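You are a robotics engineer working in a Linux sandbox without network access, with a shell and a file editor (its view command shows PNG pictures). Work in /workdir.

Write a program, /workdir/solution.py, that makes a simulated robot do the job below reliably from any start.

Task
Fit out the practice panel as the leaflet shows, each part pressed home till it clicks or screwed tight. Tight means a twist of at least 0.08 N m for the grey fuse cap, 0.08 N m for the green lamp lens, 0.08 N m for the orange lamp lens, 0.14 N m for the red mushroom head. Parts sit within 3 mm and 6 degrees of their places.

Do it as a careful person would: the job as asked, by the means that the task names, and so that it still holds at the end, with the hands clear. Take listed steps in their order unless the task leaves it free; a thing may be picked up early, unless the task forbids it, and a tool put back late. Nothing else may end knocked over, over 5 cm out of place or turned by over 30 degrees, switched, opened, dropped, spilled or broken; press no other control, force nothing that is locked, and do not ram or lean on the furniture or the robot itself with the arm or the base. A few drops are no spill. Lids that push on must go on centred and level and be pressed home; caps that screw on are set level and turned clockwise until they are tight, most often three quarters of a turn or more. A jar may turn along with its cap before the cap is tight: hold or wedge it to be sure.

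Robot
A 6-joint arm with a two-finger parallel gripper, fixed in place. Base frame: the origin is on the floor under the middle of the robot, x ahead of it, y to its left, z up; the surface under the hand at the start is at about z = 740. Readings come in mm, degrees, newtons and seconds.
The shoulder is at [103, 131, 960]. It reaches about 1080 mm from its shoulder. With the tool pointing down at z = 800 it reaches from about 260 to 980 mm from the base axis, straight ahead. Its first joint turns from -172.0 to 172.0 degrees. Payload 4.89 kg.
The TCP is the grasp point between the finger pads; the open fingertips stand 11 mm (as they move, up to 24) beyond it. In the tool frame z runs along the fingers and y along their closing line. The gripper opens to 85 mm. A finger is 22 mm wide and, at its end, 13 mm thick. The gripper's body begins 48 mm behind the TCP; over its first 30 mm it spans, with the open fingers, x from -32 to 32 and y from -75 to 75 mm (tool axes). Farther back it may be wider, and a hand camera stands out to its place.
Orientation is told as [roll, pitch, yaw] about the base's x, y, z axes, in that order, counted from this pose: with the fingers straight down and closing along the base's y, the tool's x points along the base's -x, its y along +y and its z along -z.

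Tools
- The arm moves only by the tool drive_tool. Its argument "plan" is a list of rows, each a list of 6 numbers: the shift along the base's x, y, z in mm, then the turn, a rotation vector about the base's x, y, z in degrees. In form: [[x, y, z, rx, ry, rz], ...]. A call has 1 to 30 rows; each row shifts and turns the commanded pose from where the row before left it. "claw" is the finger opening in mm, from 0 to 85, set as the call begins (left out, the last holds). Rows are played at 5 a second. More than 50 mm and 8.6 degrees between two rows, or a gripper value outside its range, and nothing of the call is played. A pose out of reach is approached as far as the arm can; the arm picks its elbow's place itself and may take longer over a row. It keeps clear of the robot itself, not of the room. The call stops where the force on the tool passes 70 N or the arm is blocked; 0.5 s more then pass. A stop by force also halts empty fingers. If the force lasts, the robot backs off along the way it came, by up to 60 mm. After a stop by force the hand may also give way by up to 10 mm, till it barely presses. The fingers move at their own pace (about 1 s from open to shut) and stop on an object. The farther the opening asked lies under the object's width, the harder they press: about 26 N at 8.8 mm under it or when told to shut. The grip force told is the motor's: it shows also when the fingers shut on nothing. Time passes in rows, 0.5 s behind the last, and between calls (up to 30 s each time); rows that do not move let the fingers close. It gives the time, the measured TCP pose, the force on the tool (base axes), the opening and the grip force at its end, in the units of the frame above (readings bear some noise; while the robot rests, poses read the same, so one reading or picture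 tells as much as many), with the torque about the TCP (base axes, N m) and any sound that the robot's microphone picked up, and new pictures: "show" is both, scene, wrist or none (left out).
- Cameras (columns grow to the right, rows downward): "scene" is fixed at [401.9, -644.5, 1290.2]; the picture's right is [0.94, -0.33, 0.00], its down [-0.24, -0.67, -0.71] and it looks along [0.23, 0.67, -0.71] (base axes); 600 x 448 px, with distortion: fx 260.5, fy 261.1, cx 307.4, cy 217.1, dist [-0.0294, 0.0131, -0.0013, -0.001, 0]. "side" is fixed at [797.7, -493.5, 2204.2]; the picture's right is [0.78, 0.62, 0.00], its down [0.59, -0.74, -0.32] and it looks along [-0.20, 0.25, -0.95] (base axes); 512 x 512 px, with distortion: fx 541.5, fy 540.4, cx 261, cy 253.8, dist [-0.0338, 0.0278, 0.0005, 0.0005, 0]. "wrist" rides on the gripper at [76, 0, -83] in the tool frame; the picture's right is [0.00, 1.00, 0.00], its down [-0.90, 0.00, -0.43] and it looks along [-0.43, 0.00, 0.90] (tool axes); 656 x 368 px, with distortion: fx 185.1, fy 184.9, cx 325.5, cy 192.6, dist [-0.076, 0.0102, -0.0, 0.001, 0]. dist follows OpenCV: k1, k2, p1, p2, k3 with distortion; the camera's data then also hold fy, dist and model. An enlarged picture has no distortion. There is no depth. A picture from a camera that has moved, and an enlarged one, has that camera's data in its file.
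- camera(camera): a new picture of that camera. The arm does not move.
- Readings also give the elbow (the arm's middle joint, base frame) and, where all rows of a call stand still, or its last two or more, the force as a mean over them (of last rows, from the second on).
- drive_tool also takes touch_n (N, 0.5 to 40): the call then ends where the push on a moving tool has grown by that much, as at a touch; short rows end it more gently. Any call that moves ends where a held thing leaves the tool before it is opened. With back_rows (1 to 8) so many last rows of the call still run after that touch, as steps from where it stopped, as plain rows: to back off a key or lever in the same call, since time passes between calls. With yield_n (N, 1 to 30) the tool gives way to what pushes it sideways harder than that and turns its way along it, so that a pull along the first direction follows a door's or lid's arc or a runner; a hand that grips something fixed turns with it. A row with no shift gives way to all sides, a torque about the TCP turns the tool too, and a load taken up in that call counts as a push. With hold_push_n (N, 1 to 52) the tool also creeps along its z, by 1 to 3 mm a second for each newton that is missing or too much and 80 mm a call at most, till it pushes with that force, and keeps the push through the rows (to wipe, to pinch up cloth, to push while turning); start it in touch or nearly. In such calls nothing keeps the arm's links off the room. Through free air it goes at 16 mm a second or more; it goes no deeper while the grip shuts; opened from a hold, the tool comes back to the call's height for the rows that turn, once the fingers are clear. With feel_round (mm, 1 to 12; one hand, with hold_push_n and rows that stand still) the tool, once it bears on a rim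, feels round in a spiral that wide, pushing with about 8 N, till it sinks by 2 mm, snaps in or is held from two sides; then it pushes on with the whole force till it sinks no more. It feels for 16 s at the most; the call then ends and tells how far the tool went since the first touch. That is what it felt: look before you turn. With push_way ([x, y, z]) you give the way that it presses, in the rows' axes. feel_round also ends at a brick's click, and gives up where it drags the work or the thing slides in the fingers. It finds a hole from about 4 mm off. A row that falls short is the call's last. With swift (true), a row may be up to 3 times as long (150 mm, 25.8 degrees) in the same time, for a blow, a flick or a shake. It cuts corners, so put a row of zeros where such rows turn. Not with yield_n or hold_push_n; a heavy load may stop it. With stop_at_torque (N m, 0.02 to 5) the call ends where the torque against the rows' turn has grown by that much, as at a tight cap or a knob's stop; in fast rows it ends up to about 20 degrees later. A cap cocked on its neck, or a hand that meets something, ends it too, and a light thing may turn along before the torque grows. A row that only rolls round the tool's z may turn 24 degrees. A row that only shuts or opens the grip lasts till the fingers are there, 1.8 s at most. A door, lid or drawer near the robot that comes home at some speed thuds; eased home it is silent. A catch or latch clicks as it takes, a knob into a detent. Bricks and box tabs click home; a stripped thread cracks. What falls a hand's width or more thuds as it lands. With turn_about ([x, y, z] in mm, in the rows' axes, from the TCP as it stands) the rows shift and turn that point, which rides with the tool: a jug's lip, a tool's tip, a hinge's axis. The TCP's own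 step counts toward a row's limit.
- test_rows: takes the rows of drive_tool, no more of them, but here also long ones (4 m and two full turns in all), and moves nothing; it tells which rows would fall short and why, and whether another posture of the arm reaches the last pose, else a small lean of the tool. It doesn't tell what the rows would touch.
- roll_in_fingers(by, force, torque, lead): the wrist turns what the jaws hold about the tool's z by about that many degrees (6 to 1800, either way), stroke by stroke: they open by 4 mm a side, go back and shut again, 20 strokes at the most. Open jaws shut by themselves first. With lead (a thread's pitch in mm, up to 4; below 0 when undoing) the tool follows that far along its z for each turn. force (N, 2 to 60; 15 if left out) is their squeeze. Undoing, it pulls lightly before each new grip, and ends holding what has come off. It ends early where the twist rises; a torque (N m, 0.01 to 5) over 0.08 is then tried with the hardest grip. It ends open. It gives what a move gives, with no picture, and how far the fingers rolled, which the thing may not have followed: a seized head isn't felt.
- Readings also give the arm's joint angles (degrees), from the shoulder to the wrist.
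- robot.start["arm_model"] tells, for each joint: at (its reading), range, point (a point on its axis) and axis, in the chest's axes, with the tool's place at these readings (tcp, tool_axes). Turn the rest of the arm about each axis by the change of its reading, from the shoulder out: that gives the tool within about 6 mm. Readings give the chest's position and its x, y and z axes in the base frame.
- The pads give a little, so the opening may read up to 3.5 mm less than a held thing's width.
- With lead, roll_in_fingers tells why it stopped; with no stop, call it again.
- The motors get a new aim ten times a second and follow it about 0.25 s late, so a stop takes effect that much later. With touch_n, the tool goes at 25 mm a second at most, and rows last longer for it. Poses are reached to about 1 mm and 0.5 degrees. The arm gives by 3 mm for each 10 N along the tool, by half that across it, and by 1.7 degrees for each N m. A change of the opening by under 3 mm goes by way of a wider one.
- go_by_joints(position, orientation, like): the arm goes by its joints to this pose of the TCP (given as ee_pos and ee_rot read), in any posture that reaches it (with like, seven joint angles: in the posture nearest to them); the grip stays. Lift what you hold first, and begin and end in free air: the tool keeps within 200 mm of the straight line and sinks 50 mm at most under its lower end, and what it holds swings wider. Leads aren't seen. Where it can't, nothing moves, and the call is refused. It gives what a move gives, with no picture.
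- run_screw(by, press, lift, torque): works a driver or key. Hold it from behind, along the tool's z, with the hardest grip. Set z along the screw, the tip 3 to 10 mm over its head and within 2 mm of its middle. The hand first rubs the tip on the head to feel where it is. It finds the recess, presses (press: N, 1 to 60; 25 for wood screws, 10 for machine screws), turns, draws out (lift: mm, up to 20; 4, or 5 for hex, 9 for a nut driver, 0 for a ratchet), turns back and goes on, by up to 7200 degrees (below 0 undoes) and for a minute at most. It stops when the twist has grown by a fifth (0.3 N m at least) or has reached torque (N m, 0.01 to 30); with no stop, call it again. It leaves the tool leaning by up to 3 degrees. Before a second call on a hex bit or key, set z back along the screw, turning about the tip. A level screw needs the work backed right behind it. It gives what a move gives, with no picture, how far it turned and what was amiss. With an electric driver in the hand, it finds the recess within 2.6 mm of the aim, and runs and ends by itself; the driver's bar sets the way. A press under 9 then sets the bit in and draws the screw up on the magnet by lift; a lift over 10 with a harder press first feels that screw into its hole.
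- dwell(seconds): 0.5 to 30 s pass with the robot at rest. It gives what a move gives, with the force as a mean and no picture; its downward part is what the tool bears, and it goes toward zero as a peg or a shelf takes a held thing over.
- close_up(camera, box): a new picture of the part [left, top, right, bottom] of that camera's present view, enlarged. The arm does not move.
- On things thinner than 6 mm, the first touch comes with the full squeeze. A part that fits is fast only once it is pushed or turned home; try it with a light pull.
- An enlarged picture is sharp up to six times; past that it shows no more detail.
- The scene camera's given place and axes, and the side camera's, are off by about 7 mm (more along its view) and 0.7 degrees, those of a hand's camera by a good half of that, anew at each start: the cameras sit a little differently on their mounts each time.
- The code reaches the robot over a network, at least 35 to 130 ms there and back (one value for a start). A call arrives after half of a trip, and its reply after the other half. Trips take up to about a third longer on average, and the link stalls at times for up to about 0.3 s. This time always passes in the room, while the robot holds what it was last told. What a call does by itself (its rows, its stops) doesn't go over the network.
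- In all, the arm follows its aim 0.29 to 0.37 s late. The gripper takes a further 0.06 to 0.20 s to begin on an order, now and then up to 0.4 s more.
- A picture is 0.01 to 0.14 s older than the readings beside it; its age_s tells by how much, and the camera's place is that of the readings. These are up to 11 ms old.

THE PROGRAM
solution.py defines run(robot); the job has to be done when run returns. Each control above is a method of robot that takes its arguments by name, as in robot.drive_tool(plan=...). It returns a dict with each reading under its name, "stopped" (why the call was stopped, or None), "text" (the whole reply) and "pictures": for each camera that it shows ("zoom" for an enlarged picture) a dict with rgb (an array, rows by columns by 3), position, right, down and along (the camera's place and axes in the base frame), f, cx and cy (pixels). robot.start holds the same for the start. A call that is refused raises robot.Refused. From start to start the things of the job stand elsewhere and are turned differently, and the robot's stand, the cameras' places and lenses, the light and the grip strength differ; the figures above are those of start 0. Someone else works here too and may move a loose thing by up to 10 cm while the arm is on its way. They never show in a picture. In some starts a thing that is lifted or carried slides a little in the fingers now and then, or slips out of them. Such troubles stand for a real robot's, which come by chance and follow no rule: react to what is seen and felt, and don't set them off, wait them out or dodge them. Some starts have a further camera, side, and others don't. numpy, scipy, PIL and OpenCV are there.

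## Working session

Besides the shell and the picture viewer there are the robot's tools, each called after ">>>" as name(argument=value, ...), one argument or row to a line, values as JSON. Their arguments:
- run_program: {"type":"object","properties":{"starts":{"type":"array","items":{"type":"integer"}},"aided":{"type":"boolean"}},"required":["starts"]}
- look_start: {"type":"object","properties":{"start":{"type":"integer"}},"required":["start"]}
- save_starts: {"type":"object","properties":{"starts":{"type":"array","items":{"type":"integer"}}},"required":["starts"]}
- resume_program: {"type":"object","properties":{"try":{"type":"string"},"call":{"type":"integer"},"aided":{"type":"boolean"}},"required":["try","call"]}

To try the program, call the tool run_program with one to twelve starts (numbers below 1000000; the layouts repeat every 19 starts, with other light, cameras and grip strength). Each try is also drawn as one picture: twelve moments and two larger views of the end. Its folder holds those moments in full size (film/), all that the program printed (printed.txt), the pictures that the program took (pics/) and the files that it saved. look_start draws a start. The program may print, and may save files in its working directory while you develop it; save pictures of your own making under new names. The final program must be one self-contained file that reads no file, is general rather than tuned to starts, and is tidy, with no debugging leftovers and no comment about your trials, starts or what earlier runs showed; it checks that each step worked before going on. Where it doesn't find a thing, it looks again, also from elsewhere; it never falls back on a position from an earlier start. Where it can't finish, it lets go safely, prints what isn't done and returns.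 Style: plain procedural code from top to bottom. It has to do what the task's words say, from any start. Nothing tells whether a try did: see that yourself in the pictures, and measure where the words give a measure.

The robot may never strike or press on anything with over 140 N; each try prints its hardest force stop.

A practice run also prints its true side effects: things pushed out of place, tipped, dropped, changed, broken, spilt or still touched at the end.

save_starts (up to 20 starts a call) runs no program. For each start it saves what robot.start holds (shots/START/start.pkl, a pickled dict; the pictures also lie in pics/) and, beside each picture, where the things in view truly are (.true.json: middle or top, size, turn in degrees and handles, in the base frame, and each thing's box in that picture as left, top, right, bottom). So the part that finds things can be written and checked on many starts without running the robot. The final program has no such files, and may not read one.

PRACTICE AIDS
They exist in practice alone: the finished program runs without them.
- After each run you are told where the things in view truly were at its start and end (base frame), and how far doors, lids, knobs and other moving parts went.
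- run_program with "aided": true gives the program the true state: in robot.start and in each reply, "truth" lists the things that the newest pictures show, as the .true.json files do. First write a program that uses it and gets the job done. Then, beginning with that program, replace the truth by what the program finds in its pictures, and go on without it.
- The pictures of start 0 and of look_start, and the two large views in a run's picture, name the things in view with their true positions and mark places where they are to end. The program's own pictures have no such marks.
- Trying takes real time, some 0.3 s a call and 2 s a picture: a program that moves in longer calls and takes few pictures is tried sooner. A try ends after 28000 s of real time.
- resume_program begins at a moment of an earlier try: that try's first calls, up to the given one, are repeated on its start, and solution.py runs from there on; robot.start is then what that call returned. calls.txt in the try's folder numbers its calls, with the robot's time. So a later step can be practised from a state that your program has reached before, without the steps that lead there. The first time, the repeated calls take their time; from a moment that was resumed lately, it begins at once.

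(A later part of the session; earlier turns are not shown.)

>>> run_program(
  starts=[4,6,7,10,12,13],
)

```text
start 4: the program ran to its end; ended at 1548 s after 580 calls; force stops 0; side effects: none; picture: runs/016_start4/film.png
truly, at the start (base frame, mm): white fuse middle [539.0, -435.0, 759.0], turned -140.0 degrees; white fuse middle [476.0, -258.0, 759.0], turned -82.0 degrees; black power module middle [701.0, 257.0, 769.0], turned -163.0 degrees; white processor module middle [644.0, 55.0, 769.0], turned -92.0 degrees; blue input module middle [718.0, 150.0, 772.0], turned -113.0 degrees; red output module middle [618.0, 328.0, 772.0], turned -31.0 degrees; green terminal block middle [714.0, -79.0, 752.0], turned -164.0 degrees; orange terminal block middle [750.0, -353.0, 752.0], turned 179.0 degrees; clear relay middle [401.0, -213.0, 760.0], turned -137.0 degrees; clear relay middle [700.0, 46.0, 760.0], turned 175.0 degrees; clear relay middle [690.0, -436.0, 754.0], turned 20.0 degrees; grey fuse cap middle [699.0, -160.0, 754.0], turned 2.0 degrees; grey fuse cap middle [441.0, -340.0, 754.0], turned -20.0 degrees; green lamp lens middle [376.0, -55.0, 751.0], turned -150.0 degrees; orange lamp lens middle [388.0, -417.0, 751.0], turned -88.0 degrees; red mushroom head middle [792.0, -258.0, 754.0], turned 156.0 degrees
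truly, at the end (base frame, mm): white fuse middle [448.0, 124.0, 789.0], turned -79.0 degrees; black power module middle [528.0, 195.0, 799.0], turned -90.0 degrees; white processor module middle [528.0, 145.0, 799.0], turned -90.0 degrees; blue input module middle [528.0, 95.0, 802.0], turned -90.0 degrees; red output module middle [528.0, 45.0, 802.0], turned -90.0 degrees; green terminal block middle [520.0, 95.0, 838.0], turned 90.0 degrees; orange terminal block middle [520.0, 45.0, 838.0], turned 90.0 degrees; clear relay middle [533.0, -70.0, 806.0], turned -90.0 degrees; clear relay middle [533.0, -20.0, 806.0], turned 90.0 degrees; clear relay middle [690.0, -436.0, 754.0], turned 20.0 degrees; grey fuse cap middle [448.0, 190.0, 799.0], turned 121.0 degrees; grey fuse cap middle [448.0, 125.0, 799.0], turned 126.0 degrees; green lamp lens middle [448.0, 45.0, 790.0], turned 85.0 degrees; orange lamp lens middle [448.0, -25.0, 790.0], turned 36.0 degrees; red mushroom head middle [448.0, -115.0, 804.0], turned -124.0 degrees; grey duct lid middle [596.0, -55.0, 795.0], turned -90.0 degrees
power module: it isn't where it was seen
relay: it isn't where it was seen
relay: it isn't where it was seen
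relay: it isn't where it was seen
relay: it isn't where it was seen
relay: it isn't where it was seen
relay: it isn't where it was seen
relay: it is nowhere to be seen
relay: it is nowhere to be seen
relay: it is nowhere to be seen
relay: it is nowhere to be seen
Not done: relay
real 1789 cpu 159 pics 146

start 6: the program ran to its end; ended at 1496 s after 568 calls; force stops 0; side effects: none; picture: runs/016_start6/film.png
truly, at the start (base frame, mm): white fuse middle [585.0, -194.0, 765.0], turned -69.0 degrees; white fuse middle [415.0, -137.0, 759.0], turned 165.0 degrees; black power module middle [371.0, 237.0, 769.0], turned 36.0 degrees; white processor module middle [481.0, 638.0, 769.0], turned -143.0 degrees; blue input module middle [627.0, 404.0, 772.0], turned 83.0 degrees; red output module middle [441.0, 527.0, 772.0], turned 51.0 degrees; green terminal block middle [760.0, -114.0, 752.0], turned -133.0 degrees; orange terminal block middle [496.0, -336.0, 752.0], turned -151.0 degrees; clear relay middle [666.0, 32.0, 760.0], turned 36.0 degrees; clear relay middle [717.0, 59.0, 760.0], turned 64.0 degrees; clear relay middle [667.0, -30.0, 760.0], turned 76.0 degrees; grey fuse cap middle [424.0, -407.0, 754.0], turned -66.0 degrees; grey fuse cap middle [602.0, -404.0, 754.0], turned 31.0 degrees; green lamp lens middle [460.0, -200.0, 751.0], turned 4.0 degrees; orange lamp lens middle [383.0, -242.0, 751.0], turned -60.0 degrees; red mushroom head middle [741.0, -330.0, 754.0], turned 20.0 degrees
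truly, at the end (base frame, mm): white fuse middle [448.0, 224.0, 789.0], turned -24.0 degrees; white fuse middle [448.0, 290.0, 789.0], turned -135.0 degrees; black power module middle [528.0, 295.0, 799.0], turned -90.0 degrees; white processor module middle [528.0, 245.0, 799.0], turned -90.0 degrees; blue input module middle [528.0, 195.0, 802.0], turned -90.0 degrees; red output module middle [528.0, 145.0, 802.0], turned -90.0 degrees; green terminal block middle [520.0, 195.0, 838.0], turned -90.0 degrees; orange terminal block middle [520.0, 145.0, 838.0], turned -90.0 degrees; clear relay middle [533.0, 80.0, 806.0], turned -90.0 degrees; clear relay middle [533.0, -20.0, 806.0], turned -89.0 degrees; clear relay middle [533.0, 30.0, 806.0], turned 90.0 degrees; grey fuse cap middle [448.0, 290.0, 799.0], turned 103.0 degrees; grey fuse cap middle [448.0, 225.0, 799.0], turned 173.0 degrees; green lamp lens middle [448.0, 145.0, 790.0], turned 101.0 degrees; orange lamp lens middle [448.0, 75.0, 790.0], turned 82.0 degrees; red mushroom head middle [448.0, -15.0, 804.0], turned 114.0 degrees
duct cover: it isn't home
duct cover: it isn't where it was seen
duct cover: it is nowhere to be seen
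duct cover: it is nowhere to be seen
duct cover: it is nowhere to be seen
duct cover: it is nowhere to be seen
duct cover: it is nowhere to be seen
duct cover: it is nowhere to be seen
duct cover: it is nowhere to be seen
duct cover: it is nowhere to be seen
Not done: duct cover
real 1744 cpu 127 pics 130

start 7: the program ran to its end; ended at 1253 s after 483 calls; force stops 0; side effects: none; picture: runs/016_start7/film.png
truly, at the start (base frame, mm): white fuse middle [776.0, -154.0, 759.0], turned 95.0 degrees; white fuse middle [800.0, 10.0, 759.0], turned 26.0 degrees; black power module middle [586.0, 545.0, 769.0], turned 38.0 degrees; white processor module middle [840.0, 129.0, 769.0], turned -157.0 degrees; blue input module middle [939.0, 333.0, 772.0], turned 23.0 degrees; red output module middle [706.0, 505.0, 772.0], turned -7.0 degrees; green terminal block middle [523.0, 11.0, 752.0], turned 136.0 degrees; orange terminal block middle [595.0, -442.0, 752.0], turned -21.0 degrees; clear relay middle [798.0, 50.0, 760.0], turned 100.0 degrees; clear relay middle [693.0, -455.0, 760.0], turned 178.0 degrees; clear relay middle [840.0, -143.0, 760.0], turned -50.0 degrees; grey fuse cap middle [521.0, 88.0, 754.0], turned 178.0 degrees; grey fuse cap middle [620.0, -177.0, 754.0], turned -89.0 degrees; green lamp lens middle [844.0, -24.0, 751.0], turned 12.0 degrees; orange lamp lens middle [872.0, -242.0, 751.0], turned 178.0 degrees; red mushroom head middle [560.0, -294.0, 754.0], turned -100.0 degrees
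truly, at the end (base frame, mm): white fuse middle [598.0, 175.0, 789.0], turned 123.0 degrees; white fuse middle [598.0, 240.0, 789.0], turned 56.0 degrees; black power module middle [678.0, 245.0, 799.0], turned -90.0 degrees; white processor module middle [678.0, 195.0, 799.0], turned -90.0 degrees; blue input module middle [678.0, 145.0, 802.0], turned -90.0 degrees; red output module middle [678.0, 95.0, 802.0], turned -90.0 degrees; green terminal block middle [670.0, 145.0, 838.0], turned -90.0 degrees; orange terminal block middle [670.0, 95.0, 838.0], turned -90.0 degrees; clear relay middle [683.0, 30.0, 806.0], turned 90.0 degrees; clear relay middle [683.0, -70.0, 806.0], turned 90.0 degrees; clear relay middle [683.0, -20.0, 806.0], turned -90.0 degrees; grey fuse cap middle [598.0, 240.0, 799.0], turned -81.0 degrees; grey fuse cap middle [598.0, 175.0, 799.0], turned 62.0 degrees; green lamp lens middle [598.0, 95.0, 790.0], turned 86.0 degrees; orange lamp lens middle [598.0, 25.0, 790.0], turned -73.0 degrees; red mushroom head middle [598.0, -65.0, 804.0], turned 9.0 degrees
All parts are fitted.
real 1413 cpu 87 pics 89

start 10: the program ran to its end; ended at 1980 s after 781 calls; force stops 1, the hardest at 70 N; side effects: none; picture: runs/016_start10/film.png
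truly, at the start (base frame, mm): white fuse middle [786.0, -72.0, 759.0], turned 91.0 degrees; white fuse middle [487.0, -117.0, 759.0], turned -97.0 degrees; black power module middle [734.0, 325.0, 769.0], turned -98.0 degrees; white processor module middle [759.0, 112.0, 769.0], turned -149.0 degrees; blue input module middle [488.0, 516.0, 772.0], turned 30.0 degrees; red output module middle [697.0, 412.0, 772.0], turned 50.0 degrees; green terminal block middle [805.0, -156.0, 752.0], turned -21.0 degrees; orange terminal block middle [761.0, -264.0, 752.0], turned -1.0 degrees; clear relay middle [499.0, -161.0, 760.0], turned 155.0 degrees; clear relay middle [553.0, -371.0, 760.0], turned 18.0 degrees; clear relay middle [774.0, 24.0, 760.0], turned -55.0 degrees; grey fuse cap middle [696.0, -4.0, 754.0], turned -17.0 degrees; grey fuse cap middle [426.0, -163.0, 754.0], turned 10.0 degrees; green lamp lens middle [891.0, -240.0, 751.0], turned 47.0 degrees; orange lamp lens middle [648.0, -331.0, 751.0], turned 87.0 degrees; red mushroom head middle [440.0, -107.0, 754.0], turned 78.0 degrees
truly, at the end (base frame, mm): white fuse middle [499.0, 225.0, 789.0], turned 118.0 degrees; white fuse middle [499.0, 289.0, 789.0], turned -53.0 degrees; black power module middle [578.0, 295.0, 799.0], turned -90.0 degrees; white processor module middle [578.0, 245.0, 799.0], turned -90.0 degrees; blue input module middle [578.0, 195.0, 802.0], turned -90.0 degrees; red output module middle [773.0, 372.0, 755.0], turned -119.0 degrees; green terminal block middle [570.0, 195.0, 838.0], turned 90.0 degrees; orange terminal block middle [761.0, -264.0, 752.0], turned -1.0 degrees; clear relay middle [584.0, 30.0, 806.0], turned 90.0 degrees; clear relay middle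 [583.0, -20.0, 806.0], turned -90.0 degrees; clear relay middle [583.0, 80.0, 806.0], turned -90.0 degrees; grey fuse cap middle [498.0, 290.0, 799.0], turned 104.0 degrees; grey fuse cap middle [498.0, 225.0, 799.0], turned 168.0 degrees; green lamp lens middle [498.0, 145.0, 790.0], turned -175.0 degrees; orange lamp lens middle [498.0, 75.0, 790.0], turned -138.0 degrees; red mushroom head middle [498.0, -15.0, 804.0], turned -141.0 degrees
output module: it slipped out of the fingers
output module: it won't go into its seat
output module: it won't go into its seat
output module: it won't go into its seat
output module: it won't go into its seat
output module: it won't go into its seat
output module: it won't go into its seat
output module: it slipped out of the fingers
duct cover: it isn't home
duct cover: the hand fell short of its goal
duct cover: the hand can't get hold of it
duct cover: it is nowhere to be seen
duct cover: it is nowhere to be seen
duct cover: it is nowhere to be seen
duct cover: it is nowhere to be seen
duct cover: it is nowhere to be seen
duct cover: it is nowhere to be seen
duct cover: it is nowhere to be seen
Not done: output module, orange terminal block, duct cover
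real 2314 cpu 157 pics 174

start 12: the program ran to its end; ended at 1469 s after 577 calls; force stops 0; side effects: none; picture: runs/016_start12/film.png
truly, at the start (base frame, mm): white fuse middle [655.0, 126.0, 759.0], turned 108.0 degrees; white fuse middle [493.0, -107.0, 759.0], turned 110.0 degrees; black power module middle [402.0, 518.0, 769.0], turned -9.0 degrees; white processor module middle [394.0, 622.0, 769.0], turned 169.0 degrees; blue input module middle [534.0, 586.0, 772.0], turned -175.0 degrees; red output module middle [367.0, 251.0, 772.0], turned 165.0 degrees; green terminal block middle [673.0, 206.0, 752.0], turned 33.0 degrees; orange terminal block middle [719.0, -162.0, 752.0], turned -69.0 degrees; clear relay middle [695.0, -8.0, 760.0], turned 46.0 degrees; clear relay middle [690.0, -310.0, 760.0], turned -110.0 degrees; clear relay middle [665.0, 53.0, 760.0], turned 112.0 degrees; grey fuse cap middle [396.0, -182.0, 754.0], turned 92.0 degrees; grey fuse cap middle [772.0, -185.0, 754.0], turned 81.0 degrees; green lamp lens middle [484.0, -219.0, 751.0], turned 56.0 degrees; orange lamp lens middle [363.0, 47.0, 751.0], turned -157.0 degrees; red mushroom head middle [441.0, -95.0, 754.0], turned 158.0 degrees
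truly, at the end (base frame, mm): white fuse middle [448.0, 339.0, 789.0], turned 139.0 degrees; white fuse middle [449.0, 275.0, 789.0], turned 158.0 degrees; black power module middle [528.0, 345.0, 799.0], turned -90.0 degrees; white processor module middle [528.0, 295.0, 799.0], turned -90.0 degrees; blue input module middle [528.0, 245.0, 802.0], turned -90.0 degrees; red output module middle [528.0, 195.0, 802.0], turned -90.0 degrees; green terminal block middle [520.0, 245.0, 838.0], turned 90.0 degrees; orange terminal block middle [520.0, 195.0, 838.0], turned 90.0 degrees; clear relay middle [533.0, 80.0, 806.0], turned -90.0 degrees; clear relay middle [533.0, 30.0, 806.0], turned -90.0 degrees; clear relay middle [534.0, 130.0, 806.0], turned 90.0 degrees; grey fuse cap middle [448.0, 340.0, 799.0], turned -108.0 degrees; grey fuse cap middle [448.0, 275.0, 799.0], turned -146.0 degrees; green lamp lens middle [448.0, 195.0, 790.0], turned 156.0 degrees; orange lamp lens middle [448.0, 125.0, 790.0], turned -63.0 degrees; red mushroom head middle [448.0, 35.0, 804.0], turned -101.0 degrees
duct cover: it isn't home
duct cover: the hand can't get hold of it
duct cover: it is nowhere to be seen
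duct cover: it is nowhere to be seen
duct cover: it is nowhere to be seen
duct cover: it is nowhere to be seen
duct cover: it is nowhere to be seen
duct cover: it is nowhere to be seen
duct cover: it is nowhere to be seen
duct cover: it is nowhere to be seen
Not done: duct cover
real 1664 cpu 129 pics 130

start 13: the program ran to its end; ended at 1294 s after 486 calls; force stops 0; side effects: none; picture: runs/016_start13/film.png
truly, at the start (base frame, mm): white fuse middle [483.0, -595.0, 759.0], turned -137.0 degrees; white fuse middle [751.0, -250.0, 759.0], turned -120.0 degrees; black power module middle [500.0, 311.0, 769.0], turned 57.0 degrees; white processor module middle [800.0, -178.0, 769.0], turned 2.0 degrees; blue input module middle [770.0, 230.0, 772.0], turned -175.0 degrees; red output module middle [716.0, 143.0, 772.0], turned 165.0 degrees; green terminal block middle [568.0, -568.0, 752.0], turned 165.0 degrees; orange terminal block middle [824.0, -431.0, 752.0], turned 105.0 degrees; clear relay middle [730.0, -191.0, 760.0], turned 156.0 degrees; clear relay middle [744.0, -140.0, 760.0], turned 140.0 degrees; clear relay middle [701.0, -530.0, 766.0], turned -25.0 degrees; grey fuse cap middle [749.0, -353.0, 754.0], turned 59.0 degrees; grey fuse cap middle [551.0, -432.0, 754.0], turned 111.0 degrees; green lamp lens middle [819.0, -337.0, 751.0], turned -66.0 degrees; orange lamp lens middle [599.0, -518.0, 751.0], turned 12.0 degrees; red mushroom head middle [490.0, -391.0, 754.0], turned -64.0 degrees
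truly, at the end (base frame, mm): white fuse middle [549.0, -25.0, 789.0], turned -92.0 degrees; white fuse middle [548.0, 40.0, 789.0], turned -120.0 degrees; black power module middle [628.0, 45.0, 799.0], turned -90.0 degrees; white processor module middle [628.0, -5.0, 799.0], turned -90.0 degrees; blue input module middle [628.0, -55.0, 802.0], turned -90.0 degrees; red output module middle [628.0, -105.0, 802.0], turned -90.0 degrees; green terminal block middle [620.0, -55.0, 838.0], turned 90.0 degrees; orange terminal block middle [620.0, -105.0, 838.0], turned 91.0 degrees; clear relay middle [633.0, -270.0, 806.0], turned 90.0 degrees; clear relay middle [633.0, -220.0, 806.0], turned 90.0 degrees; clear relay middle [633.0, -170.0, 806.0], turned -90.0 degrees; grey fuse cap middle [548.0, 40.0, 799.0], turned -153.0 degrees; grey fuse cap middle [548.0, -25.0, 799.0], turned -120.0 degrees; green lamp lens middle [548.0, -105.0, 790.0], turned 20.0 degrees; orange lamp lens middle [548.0, -175.0, 790.0], turned 97.0 degrees; red mushroom head middle [548.0, -265.0, 804.0], turned 39.0 degrees
relay: it isn't where it was seen
All parts are fitted.
real 1602 cpu 196 pics 95
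```

```bash
cd /workdir; for s in 4 6; do echo == $s; grep -v ' roll ' runs/016_start$s/log.txt | cut -c1-260 | awk '/relay|duct cover/ {f=1} f' | head -90; done
```

```text
== 4
369s c173 p48 grasp relay [700.11 46.23 740.18] 28 40.00
373s c175 p49 hover 0.72 [-0.05 0.15 0.00 0.00 0.00 -0.14]
379s c178 p49 gripped 28.00 43.00 [-0.50 -0.80 0.50] [0.04 -0.38 0.04 -0.10 0.01 0.36]
384s c181 p50 grip 49 0.60 0.60 0.03 0.61 [-0.02 -0.25 -0.59] 28.00
391s c186 p50   ! drive_tool None snap [533.10 -20.30 826.10] [0.00 -0.50 11.90] 28.00
394s c186 p50 push {'yield_n': 2} 0.50 [0.04 -0.11 0.10 0.00 0.19] snap [0.00 -0.50 11.90]
398s c189 p51 seated 50 0.67 [0.06 0.00 0.92]
398s c189 p51 grasp relay [400.94 -213.84 740.18] 28 40.00
400s c191 p52 hover 0.73 [-0.01 0.44 0.00 0.00 0.00 -0.23]
411s c197 p52 gripped 28.10 42.80 [0.20 1.20 0.40] [0.17 0.10 0.34 -0.15 -0.14 -0.09]
415s c200 p53 grip 52 0.64 0.68 0.25 0.69 [-0.39 -0.01 -0.47] 28.10
422s c205 p53   ! drive_tool None snap [533.60 -70.00 826.30] [-1.30 0.30 21.10] 28.10
425s c205 p53 push {'yield_n': 2} 0.40 [0.53 -0.07 0.10 0.10 -0.01] snap [-1.30 0.30 21.10]
428s c208 p54 seated 53 0.60 [0.49 0.00 1.15]
428s c208 p54 shift relay [689.99 -435.62 754.18] [-1.00 0.00 0.00] 21 21 33.00 30.00
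437s c211 p55 hover 0.43 [-0.09 -1.22 0.00 0.00 0.00 -0.54]
437s c211 p55 PRINT relay: it isn't where it was seen
454s c218 p58 search False [[0.56 relay]] [[689.56 -435.92 754.18] [-1.00 0.00 0.00]]
454s c218 p58 shift relay [689.56 -435.92 754.18] [-1.00 0.00 0.00] 21 21 33.00 30.00
468s c221 p59 hover 0.45 [0.14 -0.37 0.00 0.00 0.00 -0.30]
468s c221 p59 PRINT relay: it isn't where it was seen
484s c228 p62 search False [[0.45 relay] [0.39 relay] [0.00 relay] [0.00 relay]] [[686.36 -435.87 760.68] [0.00 0.00 1.00]]
484s c228 p62 grasp relay [686.36 -435.87 740.18] 28 40.00
496s c231 p63 hover 0.46 [-0.13 -0.87 0.00 0.00 0.00 -1.77]
496s c231 p63 PRINT relay: it isn't where it was seen
509s c238 p66 search False [[0.47 relay] [0.00 relay] [0.00 relay] [0.00 relay] [0.00 relay] [0.00 relay]] [[686.25 -435.73 760.68] [0.00 0.00 1.00]]
509s c238 p66 grasp relay [686.25 -435.73 740.18] 28 40.00
518s c240 p67 hover 0.43 [-0.16 -0.70 0.00 0.00 0.00 -0.32]
518s c240 p67 PRINT relay: it isn't where it was seen
530s c247 p70 search False [[0.35 relay] [0.18 relay] [0.00 relay] [0.00 relay] [0.00 relay] [0.00 relay] [0.00 relay]] None
588s c283 p88 search True [[0.46 relay] [0.41 relay] [0.41 relay] [0.41 relay] [0.00 relay] [0.00 relay] [0.27 relay] [0.26 relay] [0.00 relay] [0.00 relay] [0.00 relay] [0.00 relay] [0.00 relay] [0.00 relay] [0.00 relay] [0.00 relay] [0.29 relay] [0.00 relay]
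588s c283 p88 shift relay [687.65 -429.66 760.68] [0.00 0.00 -1.00] 21 21 33.00 50.00
612s c285 p89 hover 0.41 [-1.11 0.32 0.00 0.00 0.00 -4.10]
612s c285 p89 PRINT relay: it isn't where it was seen
626s c292 p92 search False [[0.44 relay] [0.43 relay] [0.43 relay] [0.00 relay] [0.00 relay] [0.00 relay] [0.00 relay] [0.00 relay] [0.00 relay] [0.00 relay] [0.00 relay]] None
716s c332 p110 search True [[0.00 relay] [0.00 relay] [0.40 relay] [0.46 relay] [0.46 relay] [0.00 relay] [0.33 relay] [0.00 relay] [0.00 relay] [0.00 relay] [0.00 relay] [0.00 relay] [0.00 relay] [0.00 relay] [0.00 relay] [0.00 relay] [0.00 relay] [0.00 relay
716s c332 p110 grasp relay [686.71 -431.22 740.18] 28 40.00
738s c334 p111 hover 0.38 [-0.46 -0.78 0.00 0.00 0.00 -3.87]
738s c334 p111 PRINT relay: it isn't where it was seen
740s c335 p111 PRINT relay: it is nowhere to be seen
742s c336 p111 PRINT relay: it is nowhere to be seen
743s c337 p111 PRINT relay: it is nowhere to be seen
745s c338 p111 PRINT relay: it is nowhere to be seen
746s c339 p111 grasp duct cover [446.97 427.95 740.18] 31 43.00
752s c341 p112 hover 0.87 [-0.06 0.05 0.00 0.00 0.00 0.04]
763s c347 p112 gripped 30.70 43.20 [-0.10 -0.80 -0.30] [-0.82 0.90 0.18 -0.03 -0.10 0.13]
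771s c350 p113 grip 112 0.71 0.77 1.22 0.78 [0.45 -1.13 -0.19] 30.70
782s c355 p113 push {'yield_n': 2} 1.82 [0.34 0.12 0.00 0.10 -0.01] None [-0.90 -2.50 10.60]
782s c356 p114 grip 113 0.74 0.74 -0.14 0.77 [0.93 0.25 -0.39] 30.70
792s c362 p114   ! drive_tool None snap [596.50 -55.60 823.30] [-7.90 2.80 34.50] 0.20
796s c362 p114 press 36 0 -0.42 snap [-7.90 2.80 34.50] None
797s c364 p115 seated 114 0.51 [-0.00 -0.00 0.78]
797s c364 p115 grasp fuse [475.82 -258.33 740.18] 9.80 21.80
801s c366 p116 hover 0.71 [-0.01 0.22 0.00 0.00 0.00 0.00]
811s c372 p116 gripped 10.00 42.20 [0.50 -0.10 -0.40] [-0.41 0.41 0.48 -0.21 -0.21 0.00]
817s c375 p117 grip 116 0.75 0.76 -0.23 0.79 [-1.01 1.98 0.71] 10.00
828s c380 p117 push {'yield_n': 2} -0.10 [0.22 0.18 0.12 -0.07 0.29] None [-1.50 -0.20 7.20]
828s c381 p118 grip 117 0.68 0.62 8.99 0.68 [-6.77 -11.31 -13.27] 10.00
832s c384 p119 seated 118 0.70 [-0.09 0.34 1.27]
832s c384 p119 grasp fuse [539.69 -434.57 740.18] 9.80 21.80
838s c386 p120 hover 0.66 [-0.47 0.17 0.00 0.00 0.00 0.00]
849s c392 p120 gripped 10.10 42.60 [-0.30 0.00 0.30] [-0.32 0.41 -0.72 -0.45 -0.03 -0.00]
854s c395 p121 grip 120 0.74 0.74 0.09 0.57 [-21.73 -7.78 -18.87] 10.10
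866s c400 p121 push {'yield_n': 2} 2.00 [0.06 -0.17 0.10 -0.10 -0.11] None [-0.60 0.90 0.40]
866s c401 p122 grip 121 0.69 0.55 10.34 0.59 [-24.68 -4.31 -25.26] 10.10
884s c402 p122 push {'feel_round': 2.5} 0.01 [-0.64 0.13 -0.90 -0.59 -0.72] None [-1.00 0.00 7.90]
884s c403 p123 grip 122 0.65 0.60 8.67 0.57 [-23.84 -5.11 -24.46] 10.10
888s c406 p124 seated 123 0.79 [-0.00 -0.30 1.25]
888s c406 p124 grasp fuse cap [699.34 -160.20 740.23] 25.80 37.80
893s c408 p125 hover 0.80 [-0.35 -0.01 0.00 0.00 0.00 0.00]
904s c414 p125 gripped 26.10 43.00 [0.00 0.30 1.00] [0.11 -0.29 -0.26 0.00 0.00 -0.10]
912s c417 p126 grip 125 0.66 0.74 0.45 0.77 [-0.64 0.01 -0.81] 26.10
923s c422 p126 push {'yield_n': 2} 0.80 [0.05 -0.51 0.20 -0.01 0.01] None [1.20 -0.20 5.00]
923s c423 p127 grip 126 0.70 0.76 -0.42 0.77 [-0.47 0.75 -0.54] 26.10
978s c432 p127   ! roll_in_fingers the twist at the wrist rose to the torque asked for None [448.10 189.80 820.60] [-0.40 -1.10 -0.40] 39.60
997s c434 p128 seated 127 0.72 [-0.02 0.09 -0.51]
997s c434 p128 grasp fuse cap [441.04 -339.84 740.23] 25.80 37.80
1001s c436 p129 hover 0.79 [-0.08 0.46 0.00 0.00 0.00 0.00]
1012s c442 p129 gripped 25.50 43.30 [0.00 -0.30 0.20] [-0.16 0.28 0.04 0.02 0.36 -0.30]
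1020s c445 p130 grip 129 0.72 0.73 -0.07 0.73 [-0.20 0.07 -0.89] 25.50
1031s c450 p130 push {'yield_n': 2} 0.75 [0.02 -0.25 -0.20 0.04 0.17] None [-1.60 0.90 7.80]
1031s c451 p131 grip 130 0.68 0.70 -0.23 0.73 [-0.24 0.17 -1.16] 25.50
1086s c460 p131   ! roll_in_fingers the twist at the wrist rose to the torque asked for None [448.10 124.70 819.90] [-0.20 -1.10 -0.10] 38.70
1104s c462 p132 seated 131 0.74 [-0.05 0.17 0.25]
1104s c462 p132 grasp mushroom head [791.71 -258.25 740.23] 39.80 51.80
1109s c464 p133 hover 0.90 [0.30 0.04 0.00 0.00 0.00 0.00]
1120s c470 p133 gripped 39.90 43.10 [0.30 1.00 -0.10] [-0.51 0.31 -0.14 0.09 -0.05 -0.10]
1126s c473 p134 grip 133 0.83 0.83 0.03 0.86 [0.05 -0.22 -0.40] 39.90
1136s c478 p134 push {'yield_n': 2} 0.55 [0.05 -0.05 0.08 0.35 -0.02] None [-1.20 0.70 2.80]
1136s c479 p135 grip 134 0.72 0.79 -0.26 0.84 [0.27 -0.18 -0.34] 39.90
== 6
363s c165 p44 grasp relay [665.54 32.00 740.16] 28 40.00
367s c167 p45 hover 0.72 [0.11 0.31 0.00 0.00 0.00 1.48]
378s c173 p45 gripped 28.30 32.30 [0.80 0.60 0.20] [-0.15 -0.91 0.86 0.32 -0.26 -0.02]
384s c176 p46 grip 45 0.61 0.63 -0.20 0.65 [-0.10 -0.08 -0.62] 28.30
391s c181 p46   ! drive_tool None snap [532.90 80.20 826.90] [-2.80 -0.50 25.60] 28.30
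394s c181 p46 push {'yield_n': 2} 0.50 [-0.21 -0.25 0.10 -0.10 -0.08] snap [-2.80 -0.50 25.60]
398s c184 p47 seated 46 0.64 [0.28 -0.00 0.47]
398s c184 p47 grasp relay [667.03 -29.79 740.16] 28 35.00
401s c186 p48 hover 0.60 [0.28 0.07 0.00 0.00 0.00 -0.92]
412s c192 p48 gripped 27.70 32.40 [0.50 0.10 1.50] [-0.42 -0.98 0.46 -0.19 0.46 -0.08]
416s c195 p49 grip 48 0.58 0.59 -0.08 0.60 [-0.30 0.32 -0.22] 27.70
423s c200 p49   ! drive_tool None snap [533.10 28.60 826.40] [1.50 1.50 24.70] 27.70
426s c200 p49 push {'yield_n': 2} 0.40 [0.00 -0.14 -0.00 0.00 -0.08] snap [1.50 1.50 24.70]
429s c203 p50 seated 49 0.64 [0.13 -0.00 0.88]
429s c203 p50 grasp relay [716.80 58.38 740.16] 28 40.00
435s c205 p51 hover 0.78 [0.15 0.29 0.00 0.00 0.00 0.33]
446s c211 p51 gripped 27.90 32.70 [0.80 0.90 0.70] [-0.86 -0.07 0.96 0.27 -0.13 0.10]
454s c214 p52 grip 51 0.56 0.63 -0.36 0.63 [0.16 -0.07 -0.39] 27.90
464s c219 p52 push {'yield_n': 2} 3.54 [0.02 -0.43 -0.00 -0.40 0.02] None [0.80 -0.60 16.00]
464s c220 p53 grip 52 0.65 0.66 -0.07 0.69 [1.63 -3.75 -1.95] 27.90
464s c221 p53   ! drive_tool stopped in row 11: it sank and bears again, or is held from two sides; the commanded pose is now the measured  None [532.90 -20.90 827.00] [0.80 0.50 -0.30] 27.90
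472s c221 p53 push {'feel_round': 2.5} 0.14 [-0.18 -1.13 0.90 -0.29 1.01] None [0.80 0.50 -0.30]
472s c222 p54 grip 53 0.67 0.68 -0.15 0.71 [0.76 -1.41 -0.67] 27.90
485s c228 p54 press 36 0 -0.01 None [-7.50 3.10 36.90] None
494s c232 p54 press 48 0 -0.31 None [-10.20 3.40 46.40] None
495s c234 p55 seated 54 0.61 [0.04 0.00 0.97]
495s c234 p55 grasp duct cover [721.02 258.37 740.16] 31 43.00
501s c236 p56 hover 0.86 [0.01 0.39 0.00 0.00 0.00 0.04]
513s c242 p56 gripped 31.00 32.80 [0.70 0.20 0.30] [-0.03 0.24 0.70 0.00 -0.00 0.08]
521s c245 p57 grip 56 0.70 0.74 1.13 0.76 [0.52 -0.59 -0.52] 31.00
532s c250 p57 push {'yield_n': 2} 0.60 [0.40 0.05 -0.00 0.00 0.02] None [-0.40 -0.30 9.10]
532s c251 p58 grip 57 0.68 0.73 1.02 0.75 [0.60 -0.64 -0.39] 31.00
532s c252 p58   ! drive_tool None snap [596.40 44.70 816.70] [1.20 -0.40 -0.20] 39.30
545s c257 p58 press 36 0 1.09 None [-8.40 0.70 38.60] None
554s c261 p58 press 36 75 0.69 None [-8.50 -0.20 35.00] None
564s c265 p58 press 36 -75 0.49 None [-10.40 2.20 37.40] None
573s c269 p58 press 48 0 0.79 None [-12.20 1.80 51.20] None
581s c273 p58 press 48 75 0.49 None [-12.00 0.90 50.50] None
590s c277 p58 press 48 -75 0.69 None [-11.10 2.50 47.80] None
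592s c279 p59 seated 58 0.77 [-0.03 0.00 2.04]
592s c279 p59 PRINT duct cover: it isn't home
602s c286 p62 search False [] None
663s c322 p80 search True [[0.00 duct cover] [0.28 duct cover] [0.11 duct cover] [0.02 duct cover] [0.06 duct cover] [0.00 duct cover]] None
692s c329 p83 search False [] None
756s c365 p101 search True [[0.31 duct cover] [0.17 duct cover] [0.55 duct cover] [0.19 duct cover] [0.27 duct cover] [0.30 duct cover] [0.30 duct cover] [0.33 duct cover] [0.00 duct cover] [0.36 duct cover] [0.44 duct cover]] [[555.38 991.13 744.66] [0.00 0.0
756s c365 p101 shift duct cover [555.38 991.13 744.66] [0.00 0.00 1.00] 31 31 43.00 40.00
783s c368 p102 hover 0.23 [-1.51 -1.66 0.00 0.00 0.00 -0.33]
783s c368 p102 PRINT duct cover: it isn't where it was seen
785s c369 p102 PRINT duct cover: it is nowhere to be seen
786s c370 p102 PRINT duct cover: it is nowhere to be seen
788s c371 p102 PRINT duct cover: it is nowhere to be seen
789s c372 p102 PRINT duct cover: it is nowhere to be seen
791s c373 p102 PRINT duct cover: it is nowhere to be seen
792s c374 p102 PRINT duct cover: it is nowhere to be seen
794s c375 p102 PRINT duct cover: it is nowhere to be seen
796s c376 p102 PRINT duct cover: it is nowhere to be seen
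797s c377 p102 grasp fuse [414.64 -136.50 740.16] 9.80 21.80
803s c379 p103 hover 0.68 [0.04 -0.01 0.00 0.00 0.00 0.00]
814s c385 p103 gripped 10.00 33.10 [0.20 0.10 0.60] [-0.49 0.31 -0.21 -0.07 -0.07 -0.20]
819s c388 p104 grip 103 0.68 0.71 0.19 0.71 [-0.35 0.33 0.07] 10.00
830s c393 p104 push {'yield_n': 2} -0.00 [0.28 0.33 0.00 -0.00 -0.08] None [-1.30 -1.10 8.10]
830s c394 p105 grip 104 0.61 0.48 10.37 0.50 [-24.25 -1.70 -22.56] 10.00
835s c397 p106 seated 105 0.74 [-0.02 0.06 1.12]
835s c397 p106 grasp fuse [584.17 -194.47 746.16] 9.80 21.80
840s c399 p107 hover 0.70 [0.46 -0.30 0.00 0.00 0.00 0.00]
851s c405 p107 gripped 10.10 33.20 [-0.40 -0.10 -0.10] [-0.03 0.27 0.29 0.11 0.40 -0.20]
856s c408 p108 grip 107 0.72 0.47 9.04 0.48 [-28.94 2.22 -24.31] 10.10
868s c413 p108 push {'yield_n': 2} -0.40 [0.41 -0.48 -0.14 -0.24 -0.38] None [-0.30 0.00 3.10]
868s c414 p109 grip 108 0.71 0.48 12.20 0.45 [-17.41 -18.22 -22.32] 10.10
871s c417 p110 seated 109 0.73 [0.12 -0.47 1.30]
871s c417 p110 grasp fuse cap [423.58 -406.66 740.21] 25.80 37.80
876s c419 p111 hover 0.78 [-0.08 -0.01 0.00 0.00 0.00 0.00]
888s c425 p111 gripped 25.70 32.40 [0.30 0.00 0.20] [-0.40 0.17 0.45 0.27 -0.07 -0.10]
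896s c428 p112 grip 111 0.64 0.69 0.35 0.72 [-0.52 0.49 0.32] 25.70
908s c433 p112 push {'yield_n': 2} 0.90 [0.07 -0.48 0.47 0.19 0.20] None [-0.30 -0.20 2.50]
908s c434 p113 grip 112 0.70 0.71 -0.27 0.77 [-0.09 0.73 1.03] 25.70
964s c443 p113   ! roll_in_fingers the twist at the wrist rose to the torque asked for None [448.40 290.00 819.40] [-0.60 0.20 0.00] 38.70
982s c445 p114 seated 113 0.73 [-0.04 0.06 -0.13]
982s c445 p114 grasp fuse cap [601.89 -404.49 740.21] 25.80 37.80
988s c447 p115 hover 0.76 [0.36 0.23 0.00 0.00 0.00 0.00]
996s c451 p115 gripped 25.10 32.90 [0.10 -0.60 -0.40] [-0.05 -0.24 -0.25 -0.21 0.07 -0.00]
1005s c454 p116 grip 115 0.68 0.75 -0.36 0.76 [0.07 0.44 0.37] 25.10
1016s c459 p116 push {'yield_n': 2} 0.20 [-0.24 0.34 0.11 -0.20 -0.31] None [-1.30 -0.80 5.70]
1016s c460 p117 grip 116 0.67 0.70 -0.24 0.71 [0.15 0.29 0.60] 25.10
1073s c469 p117   ! roll_in_fingers the twist at the wrist rose to the torque asked for None [448.10 224.90 819.00] [-0.50 0.50 -0.80] 38.90
1092s c471 p118 seated 117 0.70 [-0.03 0.07 0.24]
1092s c471 p118 grasp mushroom head [740.63 -329.82 740.21] 39.80 51.80
1097s c473 p119 hover 0.91 [0.40 0.35 0.00 0.00 0.00 0.00]
1109s c479 p119 gripped 39.40 32.30 [0.70 -0.50 0.20] [0.36 -0.03 0.08 0.26 -0.15 -0.10]
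1115s c482 p120 grip 119 0.79 0.79 0.08 0.80 [-0.09 -0.11 -0.38] 39.40
```

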